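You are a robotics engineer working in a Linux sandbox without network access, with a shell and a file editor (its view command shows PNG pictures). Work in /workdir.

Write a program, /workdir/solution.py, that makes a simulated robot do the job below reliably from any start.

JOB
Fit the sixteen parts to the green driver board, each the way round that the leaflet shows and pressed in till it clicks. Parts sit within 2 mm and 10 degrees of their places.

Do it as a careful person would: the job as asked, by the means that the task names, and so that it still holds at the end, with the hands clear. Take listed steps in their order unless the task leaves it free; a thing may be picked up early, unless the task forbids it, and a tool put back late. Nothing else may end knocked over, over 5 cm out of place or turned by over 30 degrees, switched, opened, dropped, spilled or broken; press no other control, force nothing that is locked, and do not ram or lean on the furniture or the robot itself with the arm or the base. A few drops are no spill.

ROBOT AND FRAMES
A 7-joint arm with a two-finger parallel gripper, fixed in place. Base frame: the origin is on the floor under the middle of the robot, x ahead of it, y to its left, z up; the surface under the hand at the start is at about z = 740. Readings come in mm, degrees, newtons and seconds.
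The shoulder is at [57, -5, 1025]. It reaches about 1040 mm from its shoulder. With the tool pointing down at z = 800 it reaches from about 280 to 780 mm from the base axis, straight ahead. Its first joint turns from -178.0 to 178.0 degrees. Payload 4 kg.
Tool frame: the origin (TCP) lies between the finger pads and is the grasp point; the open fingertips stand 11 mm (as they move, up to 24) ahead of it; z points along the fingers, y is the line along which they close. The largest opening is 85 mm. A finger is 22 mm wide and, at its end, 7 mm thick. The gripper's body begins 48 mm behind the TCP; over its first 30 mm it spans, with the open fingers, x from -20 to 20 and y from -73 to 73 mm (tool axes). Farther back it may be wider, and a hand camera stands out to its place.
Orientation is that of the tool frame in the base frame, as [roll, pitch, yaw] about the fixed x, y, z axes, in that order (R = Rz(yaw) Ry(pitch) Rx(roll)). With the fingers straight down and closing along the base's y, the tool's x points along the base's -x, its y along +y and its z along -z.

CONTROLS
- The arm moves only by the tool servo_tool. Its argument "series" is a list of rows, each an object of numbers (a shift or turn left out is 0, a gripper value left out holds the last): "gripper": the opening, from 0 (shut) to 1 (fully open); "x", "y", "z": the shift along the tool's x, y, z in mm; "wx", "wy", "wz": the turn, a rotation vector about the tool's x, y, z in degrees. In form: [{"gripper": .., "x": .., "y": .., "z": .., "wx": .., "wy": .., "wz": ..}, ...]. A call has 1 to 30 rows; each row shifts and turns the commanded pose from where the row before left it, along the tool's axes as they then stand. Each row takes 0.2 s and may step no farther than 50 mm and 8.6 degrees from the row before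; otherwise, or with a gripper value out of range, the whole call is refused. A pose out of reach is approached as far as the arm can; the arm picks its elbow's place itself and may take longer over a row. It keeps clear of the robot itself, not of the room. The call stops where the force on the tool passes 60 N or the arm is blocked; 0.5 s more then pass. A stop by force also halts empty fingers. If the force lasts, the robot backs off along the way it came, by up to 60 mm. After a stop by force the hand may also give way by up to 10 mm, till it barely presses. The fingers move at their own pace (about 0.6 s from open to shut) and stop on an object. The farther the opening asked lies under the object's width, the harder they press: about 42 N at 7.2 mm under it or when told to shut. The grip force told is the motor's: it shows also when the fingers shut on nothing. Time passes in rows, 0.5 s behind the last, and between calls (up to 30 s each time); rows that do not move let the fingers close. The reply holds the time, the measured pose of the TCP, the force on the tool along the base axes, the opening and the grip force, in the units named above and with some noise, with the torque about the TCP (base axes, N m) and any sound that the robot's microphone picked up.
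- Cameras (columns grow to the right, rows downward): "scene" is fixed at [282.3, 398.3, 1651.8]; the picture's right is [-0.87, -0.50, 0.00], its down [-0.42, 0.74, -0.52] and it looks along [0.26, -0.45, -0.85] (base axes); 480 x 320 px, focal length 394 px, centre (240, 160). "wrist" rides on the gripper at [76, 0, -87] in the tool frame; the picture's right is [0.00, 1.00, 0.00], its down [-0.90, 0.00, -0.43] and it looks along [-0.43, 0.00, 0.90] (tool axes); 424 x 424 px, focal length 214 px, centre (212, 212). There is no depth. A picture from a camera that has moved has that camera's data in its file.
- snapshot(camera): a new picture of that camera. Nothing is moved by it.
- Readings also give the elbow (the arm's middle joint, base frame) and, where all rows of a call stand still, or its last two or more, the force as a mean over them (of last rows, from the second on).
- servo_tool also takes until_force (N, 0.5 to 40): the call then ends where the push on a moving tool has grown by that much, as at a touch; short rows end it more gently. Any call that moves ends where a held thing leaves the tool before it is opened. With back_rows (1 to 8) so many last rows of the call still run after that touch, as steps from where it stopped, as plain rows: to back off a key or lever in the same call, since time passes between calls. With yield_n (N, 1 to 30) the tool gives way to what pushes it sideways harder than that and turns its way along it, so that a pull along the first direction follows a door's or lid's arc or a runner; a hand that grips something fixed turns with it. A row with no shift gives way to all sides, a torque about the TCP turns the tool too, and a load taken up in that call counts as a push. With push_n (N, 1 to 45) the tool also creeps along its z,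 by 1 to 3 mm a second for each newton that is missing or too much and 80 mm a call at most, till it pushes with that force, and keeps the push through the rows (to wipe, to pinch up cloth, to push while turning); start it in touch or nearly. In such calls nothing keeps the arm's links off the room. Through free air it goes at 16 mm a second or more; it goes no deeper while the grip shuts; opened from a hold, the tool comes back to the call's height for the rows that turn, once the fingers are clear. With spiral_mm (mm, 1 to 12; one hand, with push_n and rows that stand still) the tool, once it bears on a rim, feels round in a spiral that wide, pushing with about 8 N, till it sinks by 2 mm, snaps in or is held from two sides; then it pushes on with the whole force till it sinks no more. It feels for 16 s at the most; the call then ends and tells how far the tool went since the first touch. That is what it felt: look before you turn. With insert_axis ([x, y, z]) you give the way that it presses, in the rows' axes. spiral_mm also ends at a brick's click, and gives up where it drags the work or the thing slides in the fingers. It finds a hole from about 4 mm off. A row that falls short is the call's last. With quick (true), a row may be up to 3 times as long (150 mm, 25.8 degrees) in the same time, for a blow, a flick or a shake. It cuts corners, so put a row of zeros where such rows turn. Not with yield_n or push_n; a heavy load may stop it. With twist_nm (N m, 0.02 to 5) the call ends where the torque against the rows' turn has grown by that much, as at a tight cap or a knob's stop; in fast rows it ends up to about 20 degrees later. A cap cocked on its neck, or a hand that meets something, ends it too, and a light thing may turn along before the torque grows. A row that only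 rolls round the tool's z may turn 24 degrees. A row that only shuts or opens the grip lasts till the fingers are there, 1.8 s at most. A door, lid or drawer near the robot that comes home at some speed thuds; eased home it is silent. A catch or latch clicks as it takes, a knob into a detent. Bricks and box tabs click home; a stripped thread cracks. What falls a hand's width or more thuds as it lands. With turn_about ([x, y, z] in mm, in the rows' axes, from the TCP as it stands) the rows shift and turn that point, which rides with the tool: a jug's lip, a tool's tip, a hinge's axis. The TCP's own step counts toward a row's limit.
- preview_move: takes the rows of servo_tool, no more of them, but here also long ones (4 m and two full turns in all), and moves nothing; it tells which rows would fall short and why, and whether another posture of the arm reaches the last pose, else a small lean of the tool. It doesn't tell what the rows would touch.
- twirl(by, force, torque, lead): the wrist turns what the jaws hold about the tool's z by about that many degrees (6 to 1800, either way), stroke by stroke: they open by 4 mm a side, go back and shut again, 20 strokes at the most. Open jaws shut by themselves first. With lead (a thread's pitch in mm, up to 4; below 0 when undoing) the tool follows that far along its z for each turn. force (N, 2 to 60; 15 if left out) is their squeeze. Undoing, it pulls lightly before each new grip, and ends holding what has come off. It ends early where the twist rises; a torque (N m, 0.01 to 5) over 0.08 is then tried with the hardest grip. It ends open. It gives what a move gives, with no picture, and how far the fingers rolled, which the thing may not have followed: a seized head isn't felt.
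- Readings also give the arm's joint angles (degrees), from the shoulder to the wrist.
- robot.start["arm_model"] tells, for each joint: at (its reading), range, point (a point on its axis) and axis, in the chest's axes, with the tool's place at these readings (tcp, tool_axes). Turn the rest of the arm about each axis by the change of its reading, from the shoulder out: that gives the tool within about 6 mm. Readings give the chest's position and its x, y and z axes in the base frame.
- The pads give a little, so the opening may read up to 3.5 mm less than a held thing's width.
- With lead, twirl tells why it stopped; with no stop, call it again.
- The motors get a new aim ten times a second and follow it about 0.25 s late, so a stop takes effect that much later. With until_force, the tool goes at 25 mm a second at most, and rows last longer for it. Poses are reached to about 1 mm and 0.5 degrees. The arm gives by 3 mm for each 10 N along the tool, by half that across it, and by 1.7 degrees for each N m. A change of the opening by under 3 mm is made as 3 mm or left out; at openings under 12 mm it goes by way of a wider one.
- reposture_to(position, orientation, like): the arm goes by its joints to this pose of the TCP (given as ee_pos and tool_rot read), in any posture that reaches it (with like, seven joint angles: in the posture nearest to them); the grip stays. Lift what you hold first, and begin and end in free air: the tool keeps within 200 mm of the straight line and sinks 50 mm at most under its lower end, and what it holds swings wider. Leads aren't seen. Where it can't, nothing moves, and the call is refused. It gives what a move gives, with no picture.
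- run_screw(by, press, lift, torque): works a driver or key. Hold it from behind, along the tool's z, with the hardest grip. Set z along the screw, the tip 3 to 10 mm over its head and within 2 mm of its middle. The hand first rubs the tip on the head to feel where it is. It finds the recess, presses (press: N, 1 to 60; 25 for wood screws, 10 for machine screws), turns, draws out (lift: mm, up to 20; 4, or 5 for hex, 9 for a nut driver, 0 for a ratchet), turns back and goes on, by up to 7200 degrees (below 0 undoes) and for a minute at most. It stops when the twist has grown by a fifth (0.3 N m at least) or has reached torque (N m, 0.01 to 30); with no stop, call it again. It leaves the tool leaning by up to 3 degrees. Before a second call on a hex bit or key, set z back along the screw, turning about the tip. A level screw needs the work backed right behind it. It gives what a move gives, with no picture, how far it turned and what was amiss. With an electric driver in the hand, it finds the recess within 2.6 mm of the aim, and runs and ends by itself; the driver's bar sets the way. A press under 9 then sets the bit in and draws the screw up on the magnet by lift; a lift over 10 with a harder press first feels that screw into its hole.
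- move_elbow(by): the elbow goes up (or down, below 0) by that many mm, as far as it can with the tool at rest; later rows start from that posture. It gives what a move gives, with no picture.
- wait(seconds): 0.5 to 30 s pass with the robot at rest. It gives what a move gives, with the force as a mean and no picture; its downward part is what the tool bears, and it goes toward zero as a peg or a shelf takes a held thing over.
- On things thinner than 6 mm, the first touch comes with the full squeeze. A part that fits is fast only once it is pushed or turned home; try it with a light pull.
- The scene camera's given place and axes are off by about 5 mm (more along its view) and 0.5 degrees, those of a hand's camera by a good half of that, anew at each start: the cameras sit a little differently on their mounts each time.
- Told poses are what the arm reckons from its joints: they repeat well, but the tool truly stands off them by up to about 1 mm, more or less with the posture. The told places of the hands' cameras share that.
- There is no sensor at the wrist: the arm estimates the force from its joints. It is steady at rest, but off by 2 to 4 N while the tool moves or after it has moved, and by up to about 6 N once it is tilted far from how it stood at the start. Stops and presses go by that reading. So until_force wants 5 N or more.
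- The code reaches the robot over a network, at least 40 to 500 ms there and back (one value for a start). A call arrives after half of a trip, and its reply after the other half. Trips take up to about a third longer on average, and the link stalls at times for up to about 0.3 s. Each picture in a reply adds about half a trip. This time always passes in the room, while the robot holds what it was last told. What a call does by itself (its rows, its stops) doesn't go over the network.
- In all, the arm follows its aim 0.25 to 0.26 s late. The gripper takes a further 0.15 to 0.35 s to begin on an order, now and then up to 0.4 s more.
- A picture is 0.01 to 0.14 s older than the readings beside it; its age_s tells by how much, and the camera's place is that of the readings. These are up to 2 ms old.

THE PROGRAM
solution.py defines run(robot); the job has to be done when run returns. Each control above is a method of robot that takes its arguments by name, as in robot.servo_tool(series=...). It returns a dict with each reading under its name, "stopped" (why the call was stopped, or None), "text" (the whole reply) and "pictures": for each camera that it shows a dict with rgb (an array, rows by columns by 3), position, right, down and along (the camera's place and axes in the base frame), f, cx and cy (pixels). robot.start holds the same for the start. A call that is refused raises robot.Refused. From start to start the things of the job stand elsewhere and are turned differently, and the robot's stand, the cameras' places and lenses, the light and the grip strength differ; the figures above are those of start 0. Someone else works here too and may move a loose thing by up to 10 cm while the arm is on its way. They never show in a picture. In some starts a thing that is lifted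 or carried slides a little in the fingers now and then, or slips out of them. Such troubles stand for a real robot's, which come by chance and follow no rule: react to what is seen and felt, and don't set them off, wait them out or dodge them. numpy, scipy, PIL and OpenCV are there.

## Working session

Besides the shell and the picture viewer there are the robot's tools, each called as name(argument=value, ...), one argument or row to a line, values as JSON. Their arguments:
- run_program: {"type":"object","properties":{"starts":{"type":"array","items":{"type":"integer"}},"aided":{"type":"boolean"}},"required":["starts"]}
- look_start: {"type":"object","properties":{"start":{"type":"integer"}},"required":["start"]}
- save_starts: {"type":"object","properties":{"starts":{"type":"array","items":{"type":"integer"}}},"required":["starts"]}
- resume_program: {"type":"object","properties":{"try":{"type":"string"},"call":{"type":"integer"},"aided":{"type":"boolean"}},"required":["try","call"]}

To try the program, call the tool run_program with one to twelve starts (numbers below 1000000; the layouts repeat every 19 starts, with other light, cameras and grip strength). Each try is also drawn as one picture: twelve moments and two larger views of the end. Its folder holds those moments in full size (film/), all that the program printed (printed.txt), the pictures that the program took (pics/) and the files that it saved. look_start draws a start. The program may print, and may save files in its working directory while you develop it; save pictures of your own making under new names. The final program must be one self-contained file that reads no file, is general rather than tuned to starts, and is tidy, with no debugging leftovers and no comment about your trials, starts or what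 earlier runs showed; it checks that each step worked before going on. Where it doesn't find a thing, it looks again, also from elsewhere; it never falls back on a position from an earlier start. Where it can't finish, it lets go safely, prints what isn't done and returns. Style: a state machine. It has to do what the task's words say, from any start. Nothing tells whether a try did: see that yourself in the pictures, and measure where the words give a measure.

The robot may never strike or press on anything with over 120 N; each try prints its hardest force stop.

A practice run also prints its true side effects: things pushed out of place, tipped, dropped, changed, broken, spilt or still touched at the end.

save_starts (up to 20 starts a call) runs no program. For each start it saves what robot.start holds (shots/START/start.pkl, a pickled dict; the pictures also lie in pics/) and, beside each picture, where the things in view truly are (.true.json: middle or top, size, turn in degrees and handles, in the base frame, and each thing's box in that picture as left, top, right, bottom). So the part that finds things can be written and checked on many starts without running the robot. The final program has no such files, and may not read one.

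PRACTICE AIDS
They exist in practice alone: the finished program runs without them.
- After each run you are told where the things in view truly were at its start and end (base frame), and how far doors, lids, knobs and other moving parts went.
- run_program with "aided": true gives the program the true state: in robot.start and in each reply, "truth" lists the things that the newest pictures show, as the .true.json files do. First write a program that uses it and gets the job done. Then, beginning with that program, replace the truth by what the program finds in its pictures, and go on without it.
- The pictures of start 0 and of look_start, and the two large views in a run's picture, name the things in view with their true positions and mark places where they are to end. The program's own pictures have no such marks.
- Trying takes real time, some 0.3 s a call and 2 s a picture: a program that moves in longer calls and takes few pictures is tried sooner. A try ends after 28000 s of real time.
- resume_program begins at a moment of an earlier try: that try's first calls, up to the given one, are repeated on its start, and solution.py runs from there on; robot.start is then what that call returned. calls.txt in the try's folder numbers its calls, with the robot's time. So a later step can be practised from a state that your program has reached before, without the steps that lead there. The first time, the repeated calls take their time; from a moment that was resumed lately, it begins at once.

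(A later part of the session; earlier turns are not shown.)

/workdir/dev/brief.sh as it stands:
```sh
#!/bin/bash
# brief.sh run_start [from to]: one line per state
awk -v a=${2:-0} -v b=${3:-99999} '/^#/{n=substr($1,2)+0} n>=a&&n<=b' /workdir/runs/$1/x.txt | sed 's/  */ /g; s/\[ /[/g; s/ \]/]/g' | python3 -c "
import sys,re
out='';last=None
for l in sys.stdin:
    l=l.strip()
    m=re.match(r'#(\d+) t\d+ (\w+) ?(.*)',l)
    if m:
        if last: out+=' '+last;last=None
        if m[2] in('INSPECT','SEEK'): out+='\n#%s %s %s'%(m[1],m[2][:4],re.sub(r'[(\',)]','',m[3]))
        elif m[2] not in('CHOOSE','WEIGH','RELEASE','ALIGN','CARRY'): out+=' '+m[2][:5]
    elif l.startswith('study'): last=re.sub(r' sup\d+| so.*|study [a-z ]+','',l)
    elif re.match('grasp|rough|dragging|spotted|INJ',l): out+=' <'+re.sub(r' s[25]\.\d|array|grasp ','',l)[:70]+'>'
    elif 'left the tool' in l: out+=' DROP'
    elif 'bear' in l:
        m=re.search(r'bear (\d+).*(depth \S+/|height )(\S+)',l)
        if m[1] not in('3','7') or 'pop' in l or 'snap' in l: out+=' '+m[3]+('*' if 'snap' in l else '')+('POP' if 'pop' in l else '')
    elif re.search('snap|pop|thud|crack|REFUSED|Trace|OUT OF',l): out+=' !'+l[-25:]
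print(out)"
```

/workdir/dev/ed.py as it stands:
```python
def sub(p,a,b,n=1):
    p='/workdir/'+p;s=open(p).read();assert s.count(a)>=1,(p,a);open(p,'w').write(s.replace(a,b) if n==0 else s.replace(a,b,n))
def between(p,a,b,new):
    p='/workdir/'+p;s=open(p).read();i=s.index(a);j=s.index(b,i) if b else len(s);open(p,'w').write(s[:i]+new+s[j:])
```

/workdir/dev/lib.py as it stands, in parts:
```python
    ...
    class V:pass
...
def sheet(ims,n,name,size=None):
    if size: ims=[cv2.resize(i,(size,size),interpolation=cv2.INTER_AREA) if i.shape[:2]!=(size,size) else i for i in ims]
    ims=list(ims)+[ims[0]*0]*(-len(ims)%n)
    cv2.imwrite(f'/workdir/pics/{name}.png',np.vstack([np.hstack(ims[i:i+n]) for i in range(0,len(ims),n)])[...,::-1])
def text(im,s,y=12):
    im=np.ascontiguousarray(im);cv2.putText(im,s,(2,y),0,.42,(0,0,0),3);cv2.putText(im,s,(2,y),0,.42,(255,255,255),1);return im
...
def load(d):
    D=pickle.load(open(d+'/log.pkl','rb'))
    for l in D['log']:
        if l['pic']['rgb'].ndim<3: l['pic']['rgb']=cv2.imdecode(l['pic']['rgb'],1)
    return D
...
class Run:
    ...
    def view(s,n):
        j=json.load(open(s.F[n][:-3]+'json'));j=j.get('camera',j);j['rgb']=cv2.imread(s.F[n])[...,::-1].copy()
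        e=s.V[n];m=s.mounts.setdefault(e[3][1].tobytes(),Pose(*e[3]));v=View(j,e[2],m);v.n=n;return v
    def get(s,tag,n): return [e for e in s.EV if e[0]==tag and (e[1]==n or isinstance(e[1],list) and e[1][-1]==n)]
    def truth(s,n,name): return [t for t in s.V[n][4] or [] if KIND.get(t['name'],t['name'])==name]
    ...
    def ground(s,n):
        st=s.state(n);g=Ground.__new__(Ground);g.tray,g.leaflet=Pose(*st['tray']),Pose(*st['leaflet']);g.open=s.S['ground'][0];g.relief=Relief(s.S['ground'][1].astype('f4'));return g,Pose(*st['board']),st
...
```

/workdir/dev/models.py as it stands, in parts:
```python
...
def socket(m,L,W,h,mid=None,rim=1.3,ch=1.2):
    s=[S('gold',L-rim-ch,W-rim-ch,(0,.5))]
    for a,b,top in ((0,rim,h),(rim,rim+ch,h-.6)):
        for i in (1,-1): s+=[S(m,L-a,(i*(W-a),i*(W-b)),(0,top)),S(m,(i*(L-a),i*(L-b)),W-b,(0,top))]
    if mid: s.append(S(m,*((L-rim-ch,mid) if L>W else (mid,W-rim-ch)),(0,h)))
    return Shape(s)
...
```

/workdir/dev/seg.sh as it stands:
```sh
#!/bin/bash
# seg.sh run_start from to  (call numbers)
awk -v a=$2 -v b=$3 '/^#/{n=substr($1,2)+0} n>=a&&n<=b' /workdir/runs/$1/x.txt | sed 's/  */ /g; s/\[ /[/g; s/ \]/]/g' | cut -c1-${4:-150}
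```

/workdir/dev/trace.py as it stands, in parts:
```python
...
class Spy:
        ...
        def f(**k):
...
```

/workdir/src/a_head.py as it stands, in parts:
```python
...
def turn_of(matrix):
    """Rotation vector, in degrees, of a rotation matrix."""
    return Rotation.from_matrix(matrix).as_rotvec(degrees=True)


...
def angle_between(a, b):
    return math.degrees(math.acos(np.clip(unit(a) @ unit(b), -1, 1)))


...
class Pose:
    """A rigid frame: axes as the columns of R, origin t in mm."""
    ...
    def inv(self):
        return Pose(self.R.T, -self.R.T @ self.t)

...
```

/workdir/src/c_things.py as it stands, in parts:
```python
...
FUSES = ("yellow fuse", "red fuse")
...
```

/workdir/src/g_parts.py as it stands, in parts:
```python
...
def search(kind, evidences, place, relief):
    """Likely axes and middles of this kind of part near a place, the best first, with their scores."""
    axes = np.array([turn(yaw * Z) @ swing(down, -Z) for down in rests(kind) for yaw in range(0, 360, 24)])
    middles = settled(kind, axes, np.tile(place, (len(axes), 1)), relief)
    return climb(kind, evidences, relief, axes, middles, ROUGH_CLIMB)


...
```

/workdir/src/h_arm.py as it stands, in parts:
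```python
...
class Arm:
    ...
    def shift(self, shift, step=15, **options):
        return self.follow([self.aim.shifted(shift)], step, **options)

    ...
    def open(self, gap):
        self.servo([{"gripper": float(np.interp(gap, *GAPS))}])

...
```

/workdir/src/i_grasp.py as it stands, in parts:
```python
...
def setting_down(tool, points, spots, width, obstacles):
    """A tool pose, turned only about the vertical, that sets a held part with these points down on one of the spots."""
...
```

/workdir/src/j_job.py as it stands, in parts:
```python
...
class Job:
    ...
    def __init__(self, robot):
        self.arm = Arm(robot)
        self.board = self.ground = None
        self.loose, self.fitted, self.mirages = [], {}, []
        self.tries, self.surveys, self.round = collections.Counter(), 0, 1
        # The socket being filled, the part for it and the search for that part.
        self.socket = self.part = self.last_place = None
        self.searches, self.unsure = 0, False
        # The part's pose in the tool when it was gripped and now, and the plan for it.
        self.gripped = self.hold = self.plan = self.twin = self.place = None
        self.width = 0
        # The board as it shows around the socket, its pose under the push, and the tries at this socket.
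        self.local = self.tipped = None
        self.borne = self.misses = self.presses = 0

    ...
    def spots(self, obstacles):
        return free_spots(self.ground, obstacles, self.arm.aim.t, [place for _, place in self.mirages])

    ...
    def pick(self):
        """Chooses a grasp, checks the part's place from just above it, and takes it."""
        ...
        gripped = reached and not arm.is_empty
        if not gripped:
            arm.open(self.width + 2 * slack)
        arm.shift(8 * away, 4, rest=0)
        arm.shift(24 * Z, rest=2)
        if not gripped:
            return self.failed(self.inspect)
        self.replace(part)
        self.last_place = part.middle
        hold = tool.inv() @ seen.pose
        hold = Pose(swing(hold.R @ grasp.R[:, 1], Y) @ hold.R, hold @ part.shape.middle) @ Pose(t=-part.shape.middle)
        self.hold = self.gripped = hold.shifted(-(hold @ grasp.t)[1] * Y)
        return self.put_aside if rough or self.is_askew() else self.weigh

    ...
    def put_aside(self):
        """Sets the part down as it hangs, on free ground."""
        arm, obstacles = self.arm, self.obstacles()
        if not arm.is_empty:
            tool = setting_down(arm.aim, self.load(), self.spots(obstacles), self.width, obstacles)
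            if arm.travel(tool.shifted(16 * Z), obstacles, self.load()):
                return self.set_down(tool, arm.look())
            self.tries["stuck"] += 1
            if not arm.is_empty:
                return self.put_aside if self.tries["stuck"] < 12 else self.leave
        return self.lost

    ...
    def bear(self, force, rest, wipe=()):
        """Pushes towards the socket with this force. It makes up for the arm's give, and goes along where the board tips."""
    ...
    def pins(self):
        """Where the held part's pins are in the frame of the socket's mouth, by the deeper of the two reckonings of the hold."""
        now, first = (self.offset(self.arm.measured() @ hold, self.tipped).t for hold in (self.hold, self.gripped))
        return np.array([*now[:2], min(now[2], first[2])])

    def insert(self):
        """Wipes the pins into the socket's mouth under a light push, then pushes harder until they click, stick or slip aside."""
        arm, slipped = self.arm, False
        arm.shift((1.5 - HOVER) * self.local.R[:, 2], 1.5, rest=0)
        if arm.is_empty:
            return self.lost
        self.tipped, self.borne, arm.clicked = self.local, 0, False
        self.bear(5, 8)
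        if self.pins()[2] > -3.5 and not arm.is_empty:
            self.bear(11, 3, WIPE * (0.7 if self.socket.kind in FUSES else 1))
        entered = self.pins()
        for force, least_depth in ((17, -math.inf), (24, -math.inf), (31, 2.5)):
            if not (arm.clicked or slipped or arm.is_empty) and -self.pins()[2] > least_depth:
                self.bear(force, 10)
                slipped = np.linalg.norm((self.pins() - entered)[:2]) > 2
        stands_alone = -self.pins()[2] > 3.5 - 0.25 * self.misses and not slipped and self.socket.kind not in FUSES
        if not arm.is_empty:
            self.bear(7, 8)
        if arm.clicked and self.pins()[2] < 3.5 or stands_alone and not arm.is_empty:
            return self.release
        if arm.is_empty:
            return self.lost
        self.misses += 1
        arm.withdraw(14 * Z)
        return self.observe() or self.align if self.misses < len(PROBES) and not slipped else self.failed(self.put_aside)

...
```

```bash
cd /workdir && for s in 104 105 106 107; do echo "=== $s"; dev/brief.sh 035_start$s | cut -c1-300 | sed 's/INSP //; s/\[[0-9. -]*\] tilt/t/; s/INJ //g'; done
```

```text
=== 104
 SURVE <spotted [('contro', [730, 317, 759]), ('power ', [777, -40, 762]), ('r> <spotted [('relay', [574, -216, 741])]>
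#53 controller 0 <goal controller [0.1 -0. 1.]> 6 t23 mis0.49 lead0.45 PICK <15.4 w18.0 tilt-50> STAGE
#97 controller 0 <spotted [('driver', [504, 197, 755])]> 3 t0 mis0.37 lead0.31 PICK <9.6 w18.0 tilt-44> STAGE
#128 controller 0 <reached [0.1 -0. 1.]> 5 t174 mis0.40 lead0.08 PICK <18.0 w18.0 tilt+61> STAGE
#162 controller 0 3 t0 mis0.34 lead0.47 PICK <1.8 w18.0 tilt+0> <solved> <goal controller [-0. 1. -0.1]> STAGE
#192 controller 0 6 t2 mis0.49 lead0.44 PICK <15.7 w45.5 tilt-32> STAGE
#232 controller 0 <reached [0. 1. 0.]> 6 t91 mis0.53 lead0.57 PICK <11.7 w45.5 tilt+61> <solved> <goal controller [-0. -1. -0.1]> STAGE
#289 controller 0 6 t0 mis0.48 lead0.41 PICK <9.7 w45.5 tilt-30> STAGE
#333 controller 0 <reached [0. -1. 0.]> 6 t91 mis0.55 lead0.58 PICK <11.3 w45.5 tilt+61> <solved> <goal controller [0.1 -0. 1.]> STAGE
#375 controller 0 3 t0 mis0.37 lead0.49 PICK <11.7 w18.0 tilt-44> STAGE
#407 controller 0 6 t1 mis0.51 lead0.33 PICK <9.8 w18.0 tilt-45> STAGE
#452 controller 0 <reached [0.1 -0. 1.]> 6 t173 mis0.49 lead0.27 PICK <17.8 w18.0 tilt+61> STAGE
#495 controller 0 3 t0 mis0.36 lead0.48 PICK <1.8 w18.0 tilt+0> INSER -0.5 1.6 2.9 5.1* VERIF
#535 power module 3 <goal power module [-0. -0. 1.]> 3 t14 mis0.26 lead0.59 PICK <14.8 w20.3 tilt+46> STAGE
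#571 power module 3 3 t100 mis0.32 lead0.36 PICK <4.0 w20.3 tilt-41> STAGE
#600 power module 3 <reached [0. 0. 1.]> 6 t179 mis0.34 lead0.04 PICK <17.9 w20.3 tilt+37> STAGE
#639 power module 3 3 t100 mis0.40 lead0.34 PICK <8.0 w20.3 tilt-40> INSER -0.4 2.0 3.1 4.4* VERIF
#681 plug 8 <goal plug [0. 0.1 1.]> 3 t90 mis0.22 lead0.18 PICK <14.2 w12.6 tilt+0> STAGE
#714 plug 8 3 t90 mis0.24 lead0.19 PICK <7.0 w12.6 tilt-29> STAGE
#744 plug 8 <reached [0. 0. 1.]> 3 t179 mis0.17 lead0.24 PICK <18.1 w12.6 tilt-30> STAGE
#776 plug 8 3 t90 mis0.17 lead0.28 PICK <5.9 w12.6 tilt+52> INSER 0.7 2.0 3.8 6.5* VERIF LEAVE REPOR
=== 105
 SURVE <spotted [('relay', [793, 63, 765]), ('contro', [740, 166, 762]), ('rel>
#55 power module 3 <goal power module [0. -0.9 0.5]> 3 t0 mis0.36 lead0.60 PICK <29.2 w20.3 tilt+52> STAGE
#90 power module 3 3 t100 mis0.28 lead0.49 PICK <16.9 w20.3 tilt-41> STAGE
#120 power module 3 6 t179 mis0.31 lead0.04 PICK <7.1 w42.3 tilt-22> STAGE
#163 power module 3 <reached [-0. -0.9 0.5]> 3 t120 mis0.32 lead0.56 PICK <30.9 w42.3 tilt+36> STAGE
#201 power module 3 6 t179 mis0.33 lead0.02 PICK <18.5 w20.3 tilt-37> STAGE
#243 power module 3 3 t100 mis0.30 lead0.59 PICK <13.1 w20.3 tilt+18> STAGE
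#275 power module 3 3 t63 mis0.32 lead0.68 PICK <4.5 w20.3 tilt+56> <solved> <goal power module [-1. -0. 0.1]> STAGE
#304 power module 3 3 t0 mis0.37 lead0.56 PICK <5.8 w20.3 tilt-45> STAGE
#333 power module 3 <reached [-1. 0. 0.2]> 3 t98 mis0.31 lead0.48 PICK <9.3 w20.3 tilt+61>
#349 power module 3 3 t121 mis0.34 lead0.14 PICK <32.2 w42.3 tilt+36> STAGE
#382 power module 3 6 t179 mis0.35 lead0.03 PICK <18.9 w20.3 tilt+37> STAGE
#426 power module 3 3 t98 mis0.31 lead0.28 PICK <8.8 w20.3 tilt+61> <solved> <goal power module [1. -0. 0.2]> STAGE
#459 power module 3 3 t0 mis0.34 lead0.53 PICK <6.4 w20.3 tilt-37> STAGE
#491 power module 3 <reached [1. -0. 0.2]> 3 t100 mis0.18 lead0.38 PICK <13.1 w20.3 tilt+18> STAGE
#526 power module 3 3 t64 mis0.26 lead0.62 PICK <4.6 w20.3 tilt+56> <solved> <goal power module [0.9 -0. -0.5]> STAGE
#560 power module 3 3 t0 mis0.29 lead0.71 PICK <4.1 w20.3 tilt+22> STAGE
#595 power module 3 <reached [0.9 -0. -0.4]> 3 t63 mis0.28 lead0.61 PICK <4.6 w20.3 tilt+56>
#609 power module 3 3 t0 mis0.29 lead0.61 PICK <2.2 w20.3 tilt+0> INSER -0.3 1.6 5.0* VERIF
#655 relay 14 <goal relay [0. -0. 1.]> 3 t0 mis0.15 lead0.43 PICK <15.6 w12.5 tilt+45> STAGE
#687 relay 14 3 t90 mis0.21 lead0.57 PICK <5.1 w12.5 tilt-29> STAGE
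#719 relay 14 <reached [-0. -0. 1.]> 3 t179 mis0.21 lead0.90 PICK <15.7 w12.5 tilt-45> STAGE
#750 relay 14 6 t90 mis0.34 lead0.49 PICK <4.9 w12.5 tilt+52> INSER 2.0 2.5 2.6 7.2* VERIF
#804 relay 15 <goal relay [1. -0. -0.]> 3 t0 mis0.11 lead1.01 PICK <12.2 w12.5 tilt+7> STAGE
#836 relay 15 3 t0 mis0.18 lead0.85 PICK <4.9 w12.5 tilt+45> STAGE
#871 relay 15 3 t90 mis0.23 lead0.61 PICK <15.6 w12.5 tilt+45> STAGE
#903 relay 15 6 t0 mis0.26 lead0.91 PICK <5.0 w12.5 tilt-37> STAGE
#950 relay 15 <reached [1. 0. 0.]> 5 t90 mis0.27 lead0.42 PICK <4.9 w12.5 tilt+52> INSER 2.1 3.9 7.0* VERIF LEAVE REPOR
=== 106
 SURVE <spotted [('relay', [706, 58, 765]), ('power ', [770, -82, 760]), ('con>
#60 controller 0 <goal controller [-0. -1. -0.1]> 3 t1 mis0.41 lead0.40 PICK <10.5 w45.5 tilt-31> STAGE
#91 controller 0 <reached [-0. -1. 0.]> 3 t90 mis0.32 lead0.50 PICK <17.6 w45.5 tilt+53> STAGE
#129 controller 0 3 t1 mis0.21 lead0.55 PICK <1.8 w18.0 tilt-1> <solved> <goal controller [0.1 -0. 1.]> STAGE
#164 controller 0 3 t0 mis0.29 lead0.45 PICK <9.7 w18.0 tilt-45> STAGE
#197 controller 0 <reached [0.1 -0. 1.]> 3 t173 mis0.26 lead0.11 PICK <18.4 w18.0 tilt+61> STAGE
#228 controller 0 3 t0 mis0.23 lead0.57 PICK <1.8 w18.0 tilt+0> ! way there; nothing moved ! way there; nothing moved ! way there; nothing moved INSER -1.2 -0.1 4.3* VERIF
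#282 power module 3 <goal power module [0. 0.9 0.5]> 3 t1 mis0.33 lead0.47 PICK <29.5 w20.3 tilt+52> STAGE
#316 power module 3 3 t100 mis0.20 lead0.40 PICK <17.0 w20.3 tilt+42> STAGE
#349 power module 3 6 t179 mis0.41 lead0.01 PICK <7.1 w42.3 tilt-22> STAGE
#392 power module 3 3 t121 mis0.26 lead0.46 PICK <19.4 w42.3 tilt-36> STAGE
#422 power module 3 6 t179 mis0.50 lead0.08 PICK <7.1 w42.3 tilt+22> STAGE
#470 power module 3 <reached [-0. 0.9 0.5]> 3 t120 mis0.18 lead0.37 PICK <30.0 w42.3 tilt-37> STAGE
#502 power module 3 6 t179 mis0.27 lead0.03 PICK <17.6 w20.3 tilt-37> STAGE
#544 power module 3 3 t99 mis0.27 lead0.39 PICK <7.7 w20.3 tilt-39> <solved> <goal power module [-0.9 -0. -0.5]> STAGE
#577 power module 3 3 t0 mis0.36 lead0.65 PICK <7.0 w20.3 tilt-22> STAGE
#617 power module 3 3 t0 mis0.40 lead0.74 PICK <7.1 w20.3 tilt+22> STAGE
#650 power module 3 4 t28 mis0.41 lead0.66 PICK <12.3 w20.3 tilt-29> STAGE
#685 power module 3 3 t0 mis0.28 lead0.69 PICK <7.0 w20.3 tilt-22> STAGE
#718 power module 3 3 t0 mis0.33 lead0.81 PICK <7.1 w20.3 tilt-22> STAGE
#760 power module 3 <gave up [-0. -0. -1.]> 3 t0 mis0.31 lead0.78 PICK <1.7 w20.3 tilt+0> <solved> <goal power module [-0. -0. 1.]> STAGE
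#794 power module 3 3 t0 mis0.35 lead0.48 PICK <16.2 w20.3 tilt-37> STAGE
#828 power module 3 3 t99 mis0.29 lead0.65 PICK <4.3 w20.3 tilt-35> STAGE
#863 power module 3 <reached [0. -0. 1.]> 6 t179 mis0.28 lead0.04 PICK <17.7 w20.3 tilt+37> STAGE
#908 power module 3 3 t99 mis0.25 lead0.30 PICK <7.7 w20.3 tilt-39> INSER 1.6 3.7 4.8 4.8 4.9 VERIF 3 [634. 53. 778.5] tilt1 mis0.37 lead0.72 PRESS 2.4 0.6* VERIF LEAVE REPOR
=== 107
 SURVE <spotted [('contro', [780, 160, 755]), ('power ', [767, -126, 760]), ('>
#52 chip 1 <goal chip [-1. -0. -0.]> 3 t21 mis0.12 lead0.28 PICK <7.4 w16.4 tilt+31> STAGE
#81 chip 1 <reached [-1. 0. 0.]> 3 t90 mis0.29 lead0.21 PICK <11.5 w16.4 tilt-30> <solved> <goal chip [1. -0. -0.]> STAGE
#112 chip 1 3 t0 mis0.22 lead0.25 PICK <10.4 w16.4 tilt-29>
#124 chip 1 3 t0 mis0.31 lead0.22 PICK <9.4 w16.4 tilt-29>
#138 chip 1 3 t0 mis0.33 lead0.23 PICK <12.1 w16.4 tilt-29> STAGE
#169 chip 1 <reached [1. -0. 0.]> 3 t90 mis0.14 lead0.15 PICK <11.9 w16.4 tilt+30> <solved> <goal chip [0. 0. 1.]> STAGE
#203 chip 1 5 t89 mis0.31 lead0.13 PICK <6.1 w16.4 tilt-30> STAGE
#241 chip 1 <reached [0. 0.1 1.]> 5 t176 mis0.21 lead0.12 PICK <25.3 w16.4 tilt+53> STAGE
#286 chip 1 3 t85 mis0.25 lead0.11 PICK <11.7 w16.4 tilt+25>
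#301 chip 1 4 t85 mis0.25 lead0.15 PICK <12.0 w16.4 tilt-25> INSER -1.0 1.3 3.0 3.1 3.2 DROP VERIF PRESS 2.9 -0.2* VERIF
#359 capacitor 2 <goal capacitor [0. -0. 1.]> 5 t89 mis0.23 lead0.07 PICK <13.5 w15.6 tilt+0> PUT_A
#395 capacitor 2 5 t89 mis0.22 lead0.10 PICK <8.2 w15.6 tilt-38> STAGE
#435 capacitor 2 <reached [-0. 0. 1.]> 4 t179 mis0.20 lead0.09 PICK <17.8 w15.6 tilt-37> STAGE
#471 capacitor 2 6 t89 mis0.16 lead0.04 PICK <7.0 w15.6 tilt+52> INSER 0.3 5.4* VERIF
#524 plug 8 <goal plug [0. 0.1 1.]> 3 t0 mis0.12 lead0.27 PICK <18.0 w15.6 tilt-38> STAGE
#555 plug 8 3 t89 mis0.10 lead0.37 PICK <6.4 w15.6 tilt-30> STAGE
#585 plug 8 <reached [-0. -0. 1.]> 3 t177 mis0.18 lead0.16 PICK <18.3 w12.6 tilt-31> STAGE
#616 plug 8 3 t89 mis0.11 lead0.13 PICK <5.7 w12.6 tilt+52> INSER 1.5 3.7 7.1* VERIF
#668 relay 14 <goal relay [0. -0. 1.]> 3 t0 mis0.23 lead0.88 PICK <15.6 w12.5 tilt+44> STAGE
#699 relay 14 3 t90 mis0.20 lead0.67 PICK <4.8 w12.5 tilt+44> STAGE
#731 relay 14 <reached [0. -0. 1.]> 3 t179 mis0.24 lead0.69 PICK <15.6 w12.5 tilt-44> STAGE
#761 relay 14 3 t90 mis0.25 lead0.41 PICK <4.9 w12.5 tilt-45> INSER 0.5 1.5 3.0 5.6* VERIF
#805 relay 15 <goal relay [-1. -0. -0.]> 3 t0 mis0.17 lead0.88 PICK <4.8 w12.5 tilt+45> STAGE
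#838 relay 15 3 t91 mis0.19 lead0.74 PICK <15.7 w12.5 tilt-38> STAGE
#868 relay 15 3 t0 mis0.17 lead0.83 PICK <5.0 w12.5 tilt+45> STAGE
#900 relay 15 3 t89 mis0.27 lead0.55 PICK <15.6 w12.5 tilt+44> STAGE
#931 relay 15 3 t0 mis0.17 lead0.89 PICK <4.8 w12.5 tilt+45> STAGE
#962 relay 15 <reached [-1. -0. 0.]> 3 t90 mis0.24 lead0.55 PICK <4.9 w12.5 tilt+45> INSER 0.2 0.6 0.9 1.1 INSER 0.7 2.8 5.5* VERIF LEAVE REPOR
```

```bash
cd /workdir && dev/seg.sh 035_start103 633 860 170 | grep -v "^ *study\|local"
```

```text
#633 t946 INSPECT ('capacitor', 2)
#656 t990 PICK 
 grasp 7.5 w15.6 s5.0 tilt+51
 #660 seen [-0.8 0.4 0.1] sup605 mis0.26
 at grip: planned gap 1.0 now 0.3 sunk -0.8/-0.7
 grip ask14.1 gap16.0 f2.3
 grip ask10.9 gap16.0 f10.5
 grip ask0.0 gap16.0 f22.6
#668 t1008 WEIGH 
 #670 hand [-1.6 -0.1 0.8] [8.3 -0. 12.3] gap 16.0
#670 t1008 CARRY 
 #674 hand [-0.5 0. -0.7] [2.6 -0.1 3.3] gap 16.0
 offset [-1.1 1.1 31.6] [-0.6 0.1 10.6]
#674 t1013 ALIGN 
 #677 hand [-0.5 0.1 -0.7] [5.1 -0.1 6.3] gap 16.0
 offset [-0.1 0.1 4.6] [-0.2 0.4 -4.]
 #680 hand [-0.5 0.1 -0.6] [2.8 -0.1 3.2] gap 16.0
 offset [-0.1 -0.4 4.7] [-0.2 -0.2 3.9]
 #682 hand [-0.5 0.1 -0.6] [4.6 -0.1 5.6] gap 16.0
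 offset [-0.7 0.2 4.5] [-0. -0.2 -2.7]
 #685 hand [-0.5 0.1 -0.7] [3.5 -0.1 4.1] gap 16.0
 offset [-0.1 0.1 5.] [-0.1 -0.2 1.6]
#685 t1021 INSERT 
 #687 bear 5 [0.3 -0.1] depth -0.9/-0.0 [-0.2 -0.2 1.6] F [-2.7 0.1 4.9] g16.0 
 #688 bear 11 [0.6 -0.2] depth -0.6/0.2 [-0.2 -0.3 1.6] F [-2.8 0.8 11.7] g16.0 
 #689 bear 17 [0.8 -0.2] depth -0.5/0.3 [-0.3 -0.3 1.6] F [-3. -0.3 17.1] g16.0 
 #690 bear 24 [1. -0.5] depth 4.3/5.1 [-0.4 -0.5 1.7] F [-0.6 -1.1 22.9] g16.0 
 #691 bear 31 [1.5 -0.6] depth 13.2/14.1 [-0.5 -0.3 1.7] F [1.1 -0.9 31.4] g16.0 
 #692 bear 7 [1.4 -0.5] depth 13.2/14.0 [-0.4 -0.2 1.8] F [0.5 -1.1 7.6] g16.0 
#692 t1040 RELEASE 
#695 t1045 VERIFY 
 #698 seen [1.8 -0. -2.5] [-2. -10.7 -1.7] sup-342 mis1.11
 cannot [529.8 -112.8 829.3] -36 [-33.7 76.8 -63. 48.1 -137.9 -111.3 146.5] -> [438.6 -59.9 819.4] +0 row 4, 5, 6, 7, 8, 9, 10, 11, 12, 13, 14, 15, 16, 17 (row 4: joint 6
 cannot [529.8 -112.8 829.3] -36 [-33.7 76.8 -63. 48.1 -137.9 -111.3 146.5] -> [438.6 -59.9 819.4] +0 row 6, 7, 8, 9, 10, 11, 12, 13, 14, 15, 16, 17, 18, 19 (row 6: joint
 cannot [529.8 -112.8 829.3] -36 [-33.7 76.8 -63. 48.1 -137.9 -111.3 146.5] -> [438.6 -59.9 819.4] +0 row 4, 5, 6, 7, 8, 9, 10, 11, 12, 13, 14, 15, 16, 17 (row 4: joint 6
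 cannot [529.8 -112.8 829.3] -36 [-33.7 76.8 -63. 48.1 -137.9 -111.3 146.5] -> [438.6 -59.9 819.4] +0 row 7, 8, 9, 10, 11, 12, 13, 14, 15, 16, 17, 18, 19, 20 (row 7: join
 #705 repos [475. -65.2 893.9] F [0.6 -1.9 -0.6] gap 45.6 
#712 t1070 INSPECT ('capacitor', 2)
 #730 repos [519.6 -147.9 903.] F [0.9 -1.6 1.9] gap 85.1 
#743 t1123 PICK 
 grasp 7.7 w15.6 s5.0 tilt-33
 #748 seen [0.9 0.8 0.8] sup673 mis0.21
 at grip: planned gap 1.4 now 1.6 sunk -1.2/-0.5
 grip ask14.1 gap16.0 f2.7
 grip ask10.9 gap16.0 f10.5
 grip ask0.0 gap16.0 f23.2
#756 t1148 WEIGH 
 #758 hand [-0.6 -0.2 -0.9] [9.4 0. -5.7] gap 16.0
 staging inf None
#758 t1148 PUT_ASIDE 
 #764 servo [527.8 -228.6 777.6] F [2.4 -0.8 2.4] gap 16.0 stopped in row 13: TOUCH 
#767 t1159 INSPECT ('capacitor', 2)
#789 t1194 PICK 
 grasp 8.3 w15.6 s5.0 tilt+52
 #793 seen [-0.2 -0.3 -0.] sup625 mis0.29
 at grip: planned gap 1.3 now 1.9 sunk 0.4/0.4
 grip ask14.1 gap15.6 f3.6
 grip ask10.9 gap15.6 f11.1
 grip ask0.0 gap15.6 f23.0
#801 t1214 WEIGH 
 #803 hand [-2.2 -0. 1.] [-7. 0.2 -9.4] gap 15.6
#803 t1214 CARRY 
 #807 hand [-0.6 0.1 -0.7] [-5.3 -0.1 -7.6] gap 15.6
 offset [-2.8 -1.2 31.4] [0.3 -0.3 -2.3]
#807 t1218 ALIGN 
 #809 hand [-0.5 0.1 -0.7] [-1.9 -0.2 -3.] gap 15.6
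 offset [0.1 -0. 3.8] [0.2 0.1 -5.6]
 #812 hand [-0.5 0. -0.7] [-2.1 -0.1 -3.] gap 15.6
 offset [-0.1 -0. 4.1] [0.1 0.1 -0.]
#812 t1223 INSERT 
 #814 bear 5 [0.6 0.1] depth -0.7/0.2 [0.1 -0. -0.] F [1.3 0.4 5.2] g15.6 
 #815 bear 11 [0.8 0.] depth 0.4/1.3 [0.4 -0.1 -0.] F [0. 1. 10.8] g15.6 
 #816 bear 17 [0.7 0.] depth 0.5/1.4 [0.5 -0.2 -0.2] F [1.4 0.5 16.4] g15.6 
 #817 bear 24 [0.8 0.3] depth 2.7/3.6 [0.6 -0.3 -0.1] F [0.3 0. 23.3] g16.0 
 #818 bear 31 [0.8 0.2] depth 7.6/8.5 [0.4 -0.3 -0.] F [2.6 -0.7 30.6] g16.0 
 #819 bear 7 [0.7 0.2] depth 7.6/8.5 [0.1 -0. -0.] F [2. 0.1 6.5] g16.0 
#819 t1243 RELEASE 
 #822 servo [529.3 -97.5 830.3] F [-2. 0.7 2.] gap 19.6 thud
#822 t1247 VERIFY 
 #825 seen [0.8 0.3 -3.2] [1.4 -4. 0.6] sup-704 mis0.49
#833 t1259 PRESS 
 #837 bear 6 height -3.6 F [-0.1 -0.7 3.7] g0.0 
 #838 bear 3 height -1.5 F [-0.3 -1.6 3.6] g0.0 
#840 t1273 VERIFY 
 #843 seen [0.2 -0.1 -4.8] [1.6 -0.8 0.6] sup-641 mis0.08
#849 t1282 INSPECT ('capacitor', 2)
#856 t1290 CHOOSE 
#856 t1290 SEEK ('capacitor', 2)
```

```bash
cd /workdir && cat > dev/u8.py <<'E'
exec(open('dev/lib.py').read())
r=Run('035_start103');last=None
for n in sorted(r.V):
    if n>630:
        t=r.truth(n,'capacitor');s=t and (t[0].get('centre') or t[0].get('middle'),t[0].get('turn',t[0].get('turned')))
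        if s and s!=last: print(n,t[0] if last is None else s);last=s
ims=[]
for n in (660,685,698,793,812,825,843,848):
    n=min(r.V,key=lambda k:abs(k-n));v=r.view(n);ims.append(text((255*(v.rgb/255.)**.8).astype('u1'),str(n)))
sheet(ims,4,'u8',400)
E
python3 dev/u8.py
```

```text
636 {'name': 'capacitor', 'centre': [412.0, -338.0, 748.0], 'size': [16.0, 16.0, 30.0], 'yaw': -46.0, 'tilt': 90, 'foot_top_z': [737.0, 759.0]}
670 ([411.0, -337.0, 780.0], None)
674 ([514.0, -107.0, 817.0], None)
677 ([514.0, -106.0, 790.0], None)
685 ([513.0, -106.0, 790.0], None)
698 ([495.0, -101.0, 771.0], None)
758 ([495.0, -102.0, 803.0], None)
762 ([543.0, -220.0, 777.0], None)
770 ([541.0, -215.0, 757.0], None)
803 ([541.0, -213.0, 788.0], None)
807 ([515.0, -104.0, 816.0], None)
809 ([512.0, -106.0, 789.0], None)
825 ([167.0, -85.0, 54.0], None)
```

View /workdir/pics/u8.png

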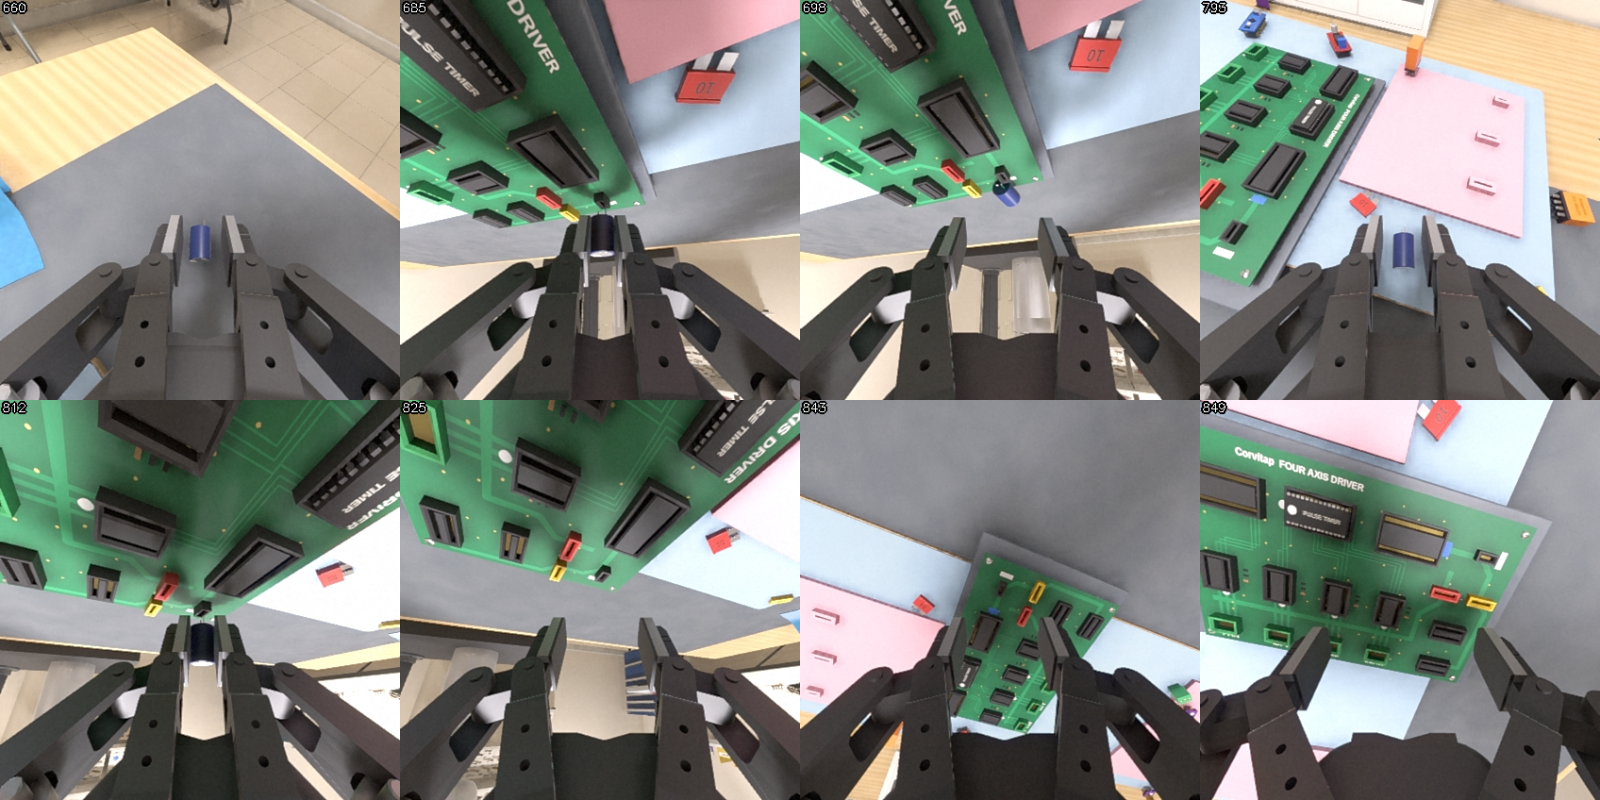

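```bash
cd /workdir && cat > dev/u9.py <<'E'
exec(open('dev/lib.py').read())
import re
for pre in sys.argv[1:]:
  for d in sorted(glob.glob(f'runs/{pre}_start*')):
    if not os.path.exists(d+'/ev.pkl'): continue
    EV,S=pickle.load(open(d+'/ev.pkl','rb'));V={e[1]:e for e in EV if e[0]=='view'};L=open(d+'/x.txt').read().split('\n')
    kind=None;out=[];grip=None
    for i,l in enumerate(L):
        if m:=re.match(r"#\d+ t\d+ INSPECT \('([a-z ]+)'",l): kind=m[1]
        if kind!='capacitor': continue
        if m:=re.search(r'grip ask0.0 gap\S+ f(\S+)',l): grip=m[1]
        if m:=re.search(r'grasp \S+ w\S+ s\S+ tilt(\S+)',l): tilt=m[1]
        if m:=re.match(r'#(\d+) t\d+ INSERT',l):
            n=max(k for k in V if k<=int(m[1]));T=V[n][4] or [];c=[t for t in T if t['name']=='capacitor'];b=[t for t in T if t['name']=='driver board']
            roll=c and b and (c[0]['yaw']-b[0]['yaw']+180)%360-180
            o=[e for e in EV if e[0]=='offset' and e[1]<=int(m[1])][-1];est=turn_of(o[3][0])[2]
            s='';j=i+1
            while not re.match(r'#\d+ t\d+ ',L[j]):
                if mm:=re.search(r'bear (\d+).*depth \S+/(\S+)',L[j]): s+=' '+mm[2]+('*' if 'snap' in L[j] else '')
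                j+=1
            out.append('[f%s t%s roll %s est %.0f tl%s:%s %s]'%(grip,tilt,roll,est,c and c[0].get('tilt'),s,L[j].split()[2][:4]))
    if out: print(d[5:],' '.join(out))
E
python3 dev/u9.py 028 029 031 032 033 035
```

```text
028_start12 [fNone t+45 roll -5.0 est 1 tl1: 0.2 1.5 5.4* 5.4 RELE]
028_start14 [fNone t+54 roll 3.0 est -0 tl2: -1.4 1.0 5.2* 3.3 RELE]
028_start15 [fNone t+45 roll 4.0 est -0 tl1: -2.5 -0.6 6.2* 2.7 RELE]
028_start17 [fNone t+44 roll -2.0 est -2 tl1: 0.1 1.0 5.6* 5.5 RELE]
028_start3 [fNone t+45 roll 12.0 est -1 tl0: -0.4 1.3 1.4 1.5 0.6 ALIG] [fNone t+45 roll 10.0 est 0 tl1: 0.7 1.5 1.9 2.0 4.8 4.7 RELE]
028_start5 [fNone t+28 roll -2.0 est 1 tl2: 1.3 0.2 4.5* 6.2 RELE]
031_start10 [f16.1 t-31 roll -3.0 est 0 tl1: 1.3 6.9* 7.0 RELE]
031_start11 [f28.7 t-44 roll 2.0 est 0 tl0: -0.4 2.1 5.2* 5.1 RELE]
031_start13 [f35.5 t+60 roll 9.0 est -1 tl0: 0.8 2.4 2.4 2.5 2.4 ALIG] [f35.5 t+60 roll 11.0 est 0 tl0: 0.8 1.7 1.7 1.8 1.7 ALIG] [f35.5 t+60 roll 11.0 est 1 tl0: 1.0 1.7 1.8 1.9 1.8 ALIG] [f35.5 t+60 roll 12.0 est 2 tl0: 0.9 1.7 1.7 1.8 1.7 PUT_] [f32.9 t-31 roll 27.0 est 1 tl1: 0.7 0.7 0.8 1.0 0.9 ALIG] [f32.9 t-31 roll 22.0 est -1 tl2: 1.1 1.3 1.3 1.2 1.3 ALIG] [f32.9 t-31 roll 16.0 est 1 tl1: 1.7 2.1 2.3 2.4 2.4 ALIG] [f32.9 t-31 roll 19.0 est -2 tl2: 1.9 2.0 2.1 2.2 2.1 PUT_] [f34.1 t+52 roll -4.0 est 1 tl1: 0.9 3.3 5.8* 5.8 RELE]
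031_start16 [f39.7 t+39 roll 0.0 est -0 tl2: -1.7 2.5 5.0* 5.0 RELE]
031_start4 [f38.7 t-45 roll -3.0 est 1 tl1: 2.7 7.5* 7.5 RELE]
031_start6 [f28.1 t+45 roll -6.0 est 1 tl1: 1.8 2.5 2.6 7.6* 7.6 RELE]
031_start7 [f37.8 t+60 roll -9.0 est 0 tl1: 1.1 2.1 2.2 2.2 2.3 ALIG] [f37.8 t+60 roll -10.0 est -1 tl1: 0.4 2.2 2.3 2.3 2.2 ALIG] [f37.8 t+60 roll -10.0 est -1 tl0: 0.5 0.5 0.6 0.5 0.6 ALIG] [f37.8 t+60 roll -10.0 est -2 tl0: 1.1 2.1 2.2 2.2 2.2 PUT_] [f38.3 t-30 roll -2.0 est -1 tl0: 0.9 3.9 7.0* 7.0 RELE]
031_start8 [f33.9 t+52 roll 2.0 est -2 tl0: 0.6 5.7* 5.8 RELE]
032_start18 [f26.6 t+45 roll 1.0 est 0 tl1: 0.8 6.3* 6.3 RELE]
032_start38 [f29.3 t+52 roll -1.0 est 1 tl0: 0.1 3.0 5.9* 5.9 RELE]
032_start39 [f28.6 t+52 roll 2.0 est -1 tl1: 0.8 3.1 6.0* 6.1 RELE]
032_start40 [f40.9 t+59 roll 10.0 est -1 tl4: -0.0 1.5 1.6 1.7 1.6 ALIG] [f40.9 t+59 roll 22.0 est 13 tl5: 0.4 0.5 0.5 0.5 0.5 ALIG] [f40.9 t+59 roll -2.0 est -11 tl5: 0.1 3.0 6.0* 6.0 RELE]
032_start41 [f39.0 t+52 roll 15.0 est -1 tl0: 0.7 1.6 1.7 1.7 1.6 ALIG] [f39.0 t+52 roll 3.0 est -12 tl1: 0.9 3.7 6.5* 6.4 RELE]
032_start43 [f30.8 t+50 roll -3.0 est 0 tl3: 1.3 6.7* 6.6 RELE]
032_start50 [f41.9 t+61 roll -37.0 est -1 tl0: -0.3 -0.3 -0.4 0.9 0.9 ALIG] [f41.9 t+61 roll -46.0 est -14 tl5: 0.8 0.9 0.9 0.8 0.9 ALIG] [f44.0 t+59 roll 3.0 est -2 tl0: -0.1 4.9* 4.9 RELE]
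032_start52 [f26.6 t+51 roll 26.0 est 1 tl1: 0.4 0.6 0.7 1.7 -0.8 ALIG] [f26.6 t+51 roll 10.0 est -11 tl2: 1.9 2.7 2.8 4.9 11.8* 10.3 RELE]
033_start42 [f41.0 t+52 roll 16.0 est 2 tl0: 1.2 1.2 1.3 1.3 1.3 ALIG] [f41.0 t+52 roll 4.0 est -11 tl1: 1.1 6.3* 6.3 RELE]
033_start44 [f25.2 t+44 roll -12.0 est 1 tl3: -1.1 0.1 0.2 2.5 9.3 9.3 RELE]
033_start47 [f36.5 t+60 roll 0.0 est 0 tl1: 1.5 6.1* 6.1 RELE]
033_start53 [f33.9 t+52 roll 2.0 est -2 tl1: 1.3 3.5 6.5* 6.5 RELE]
033_start55 [f35.0 t+52 roll 8.0 est 0 tl1: 0.4 1.2 1.3 9.6* 9.6 RELE]
033_start59 [f42.0 t+44 roll -7.0 est -0 tl4: 1.8 2.8 2.9 7.4* 7.3 RELE]
033_start62 [f28.4 t+27 roll -4.0 est 2 tl3: 0.7 6.2* 6.1 RELE]
033_start71 [f34.3 t+53 roll -6.0 est 0 tl1: 0.9 2.9 5.3* 5.1 RELE]
035_start103 [f22.6 t+51 roll -65.0 est 2 tl1: -0.0 0.2 0.3 5.1 14.1 14.0 RELE] [f23.0 t+52 roll 13.0 est -0 tl1: 0.2 1.3 1.4 3.6 8.5 8.5 RELE]
035_start107 [f30.7 t+52 roll 5.0 est 1 tl0: 0.3 5.4* 5.4 RELE]
```

```bash
cd /workdir && cat > dev/v1.py <<'E'
exec(open('dev/lib.py').read())
import re
rows=[]
for pre in sys.argv[1:]:
  for d in sorted(glob.glob(f'runs/{pre}_start*')):
    if not os.path.exists(d+'/ev.pkl'): continue
    EV,S=pickle.load(open(d+'/ev.pkl','rb'));V={e[1]:e for e in EV if e[0]=='view'};pick=None
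    for e in EV:
        if e[0]=='study' and e[2]=='capacitor': st=e
        if e[0]=='pick' and e[2]=='capacitor': pick=e;pst=st
        if e[0]=='hand' and e[2]=='capacitor': hand=e
        if e[0]=='offset' and e[2]=='capacitor' and pick:
            T=V[hand[1]][4] or [];c=[t for t in T if t['name']=='capacitor']
            if not c: continue
            R=hand[3][0];tool=Pose(*e[6]);Rg=tool.R@hand[4][0]
            yaw=lambda R:math.degrees(math.atan2(R[1,0],R[0,0]))
            err=(c[0]['yaw']-yaw(R)+180)%360-180;errg=(c[0]['yaw']-yaw(Rg)+180)%360-180
            rows.append((angle_between(pick[3][0][:,0],Z),d[5:],err,errg,len(pst[1]),pick[3][1][2],pick[1][-1],pst[1],pst[3],pick[3]));pick=None
for r in sorted(rows,key=lambda r:r[0]): print('stripe from up %3d %s err now %4.0f at grip %4.0f views %d z %.0f #%d'%r[:7])
pickle.dump(rows,open('dev/v1.pkl','wb'))
E
python3 dev/v1.py 028 029 031 032 033 035
```

```text
stripe from up  53 028_start12 err now   -7 at grip   -4 views 4 z 749 #495
stripe from up  54 032_start39 err now    2 at grip   10 views 6 z 762 #256
stripe from up  65 031_start13 err now    9 at grip   -2 views 6 z 749 #204
stripe from up  68 032_start18 err now    3 at grip   -5 views 5 z 758 #218
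stripe from up  75 028_start17 err now   -6 at grip    1 views 4 z 757 #221
stripe from up  75 031_start4 err now   -1 at grip    3 views 6 z 757 #244
stripe from up  78 031_start8 err now    2 at grip    0 views 6 z 749 #170
stripe from up  79 031_start7 err now   -7 at grip    2 views 4 z 759 #266
stripe from up  79 028_start14 err now    3 at grip    4 views 6 z 748 #247
stripe from up  81 033_start53 err now    2 at grip   -6 views 6 z 748 #245
stripe from up  82 028_start5 err now   -1 at grip    1 views 3 z 753 #203
stripe from up  83 032_start43 err now   -1 at grip   -1 views 5 z 753 #316
stripe from up  85 033_start55 err now    8 at grip    5 views 3 z 757 #223
stripe from up  85 033_start62 err now   -4 at grip   -3 views 3 z 753 #188
stripe from up  87 031_start16 err now   -2 at grip    5 views 5 z 763 #163
stripe from up  89 032_start41 err now   15 at grip   12 views 6 z 762 #269
stripe from up  89 031_start13 err now   -4 at grip   -2 views 6 z 758 #419
stripe from up  89 033_start42 err now   17 at grip   14 views 6 z 757 #271
stripe from up  90 032_start50 err now    3 at grip   -2 views 6 z 748 #341
stripe from up  90 033_start44 err now  -12 at grip  -10 views 3 z 757 #275
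stripe from up  91 033_start71 err now   -9 at grip  -11 views 6 z 749 #218
stripe from up  92 031_start6 err now   -6 at grip   -7 views 3 z 757 #441
stripe from up  92 028_start3 err now   12 at grip   10 views 5 z 763 #245
stripe from up  95 031_start10 err now   -3 at grip  -11 views 6 z 758 #217
stripe from up 101 032_start38 err now   -1 at grip    3 views 6 z 758 #175
stripe from up 104 032_start50 err now  -37 at grip  -41 views 5 z 757 #219
stripe from up 109 028_start15 err now    3 at grip   10 views 6 z 748 #220
stripe from up 117 031_start11 err now    0 at grip    5 views 6 z 757 #233
stripe from up 119 033_start47 err now   -2 at grip   -5 views 6 z 758 #236
stripe from up 125 032_start52 err now   25 at grip   19 views 6 z 747 #228
stripe from up 125 031_start13 err now   28 at grip   34 views 6 z 758 #314
stripe from up 127 031_start7 err now   -4 at grip   -5 views 6 z 757 #386
stripe from up 128 032_start50 err now    8 at grip   13 views 6 z 748 #295
stripe from up 131 033_start59 err now   -9 at grip   -1 views 6 z 748 #215
stripe from up 143 035_start103 err now  -68 at grip  -72 views 6 z 747 #660
stripe from up 150 032_start40 err now    9 at grip   17 views 6 z 748 #450
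stripe from up 156 035_start103 err now    7 at grip   16 views 6 z 757 #793
stripe from up 159 035_start107 err now    5 at grip    4 views 6 z 748 #497
```

```bash
cd /workdir && python3 - <<'E'
exec(open('dev/ed.py').read())
p='src/j_job.py'
sub(p,'''        # The part's pose in the tool when it was gripped and now, and the plan for it.
        self.gripped = self.hold = self.plan = self.twin = self.place = None
''','''        # The tool's pose when it gripped, the part's pose in the tool then and now, and the plan for it.
        self.taken = self.gripped = self.hold = self.plan = self.twin = self.place = None
''')
sub(p,'''        self.last_place = part.middle
        hold = tool.inv()''','''        self.last_place, self.taken = part.middle, tool
        hold = tool.inv()''')
sub(p,'''        """Sets the part down as it hangs, on free ground."""
        arm, obstacles = self.arm, self.obstacles()
        if not arm.is_empty:
            tool = setting_down(arm.aim, self.load(), self.spots(obstacles), self.width, obstacles)
''','''        """Sets the part down on free ground as it hangs. The capacitor, which would topple and roll, is laid down as it was taken."""
        arm, obstacles = self.arm, self.obstacles()
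        if not arm.is_empty:
            tool = self.taken if self.socket.kind == "capacitor" and self.tries["stuck"] % 2 == 0 else arm.aim
            tool = setting_down(tool, self.load(), self.spots(obstacles), self.width, obstacles)
''')
sub(p,'''        arm, slipped = self.arm, False
        arm.shift((1.5''','''        arm, kind, slipped = self.arm, self.socket.kind, False
        most = max(0.8 * arm.reply["grasp_force"], 17) if kind == "capacitor" else math.inf
        arm.shift((1.5''')
sub(p,'WIPE * (0.7 if self.socket.kind in FUSES else 1)','WIPE * (0.7 if kind in FUSES else 1)')
sub(p,'''arm.is_empty) and -self.pins()[2] > least_depth:
                self.bear(force, 10)
                slipped = np.linalg.norm((self.pins() - entered)[:2]) > 2
        stands_alone = -self.pins()[2] > 3.5 - 0.25 * self.misses and not slipped and self.socket.kind not in FUSES
''','''arm.is_empty) and -self.pins()[2] > least_depth and force <= most:
                self.bear(force, 10)
                slipped = np.linalg.norm((self.pins() - entered)[:2]) > 2 or kind == "capacitor" and -self.pins()[2] > 4.5
        stands_alone = -self.pins()[2] > 3.5 - 0.25 * self.misses and not slipped and kind not in ("capacitor", *FUSES)
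''')
E
grep -n "def insert" -A 28 src/j_job.py; awk 'length>135' src/*.py
```

```text
459:    def insert(self):
460-        """Wipes the pins into the socket's mouth under a light push, then pushes harder until they click, stick or slip aside."""
461-        arm, kind, slipped = self.arm, self.socket.kind, False
462-        most = max(0.8 * arm.reply["grasp_force"], 17) if kind == "capacitor" else math.inf
463-        arm.shift((1.5 - HOVER) * self.local.R[:, 2], 1.5, rest=0)
464-        if arm.is_empty:
465-            return self.lost
466-        self.tipped, self.borne, arm.clicked = self.local, 0, False
467-        self.bear(5, 8)
468-        if self.pins()[2] > -3.5 and not arm.is_empty:
469-            self.bear(11, 3, WIPE * (0.7 if kind in FUSES else 1))
470-        entered = self.pins()
471-        for force, least_depth in ((17, -math.inf), (24, -math.inf), (31, 2.5)):
472-            if not (arm.clicked or slipped or arm.is_empty) and -self.pins()[2] > least_depth and force <= most:
473-                self.bear(force, 10)
474-                slipped = np.linalg.norm((self.pins() - entered)[:2]) > 2 or kind == "capacitor" and -self.pins()[2] > 4.5
475-        stands_alone = -self.pins()[2] > 3.5 - 0.25 * self.misses and not slipped and kind not in ("capacitor", *FUSES)
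476-        if not arm.is_empty:
477-            self.bear(7, 8)
478-        if arm.clicked and self.pins()[2] < 3.5 or stands_alone and not arm.is_empty:
479-            return self.release
480-        if arm.is_empty:
481-            return self.lost
482-        self.misses += 1
483-        arm.withdraw(14 * Z)
484-        return self.observe() or self.align if self.misses < len(PROBES) and not slipped else self.failed(self.put_aside)
485-
486-    def release(self):
487-        """Lets go of the part in its socket."""
```

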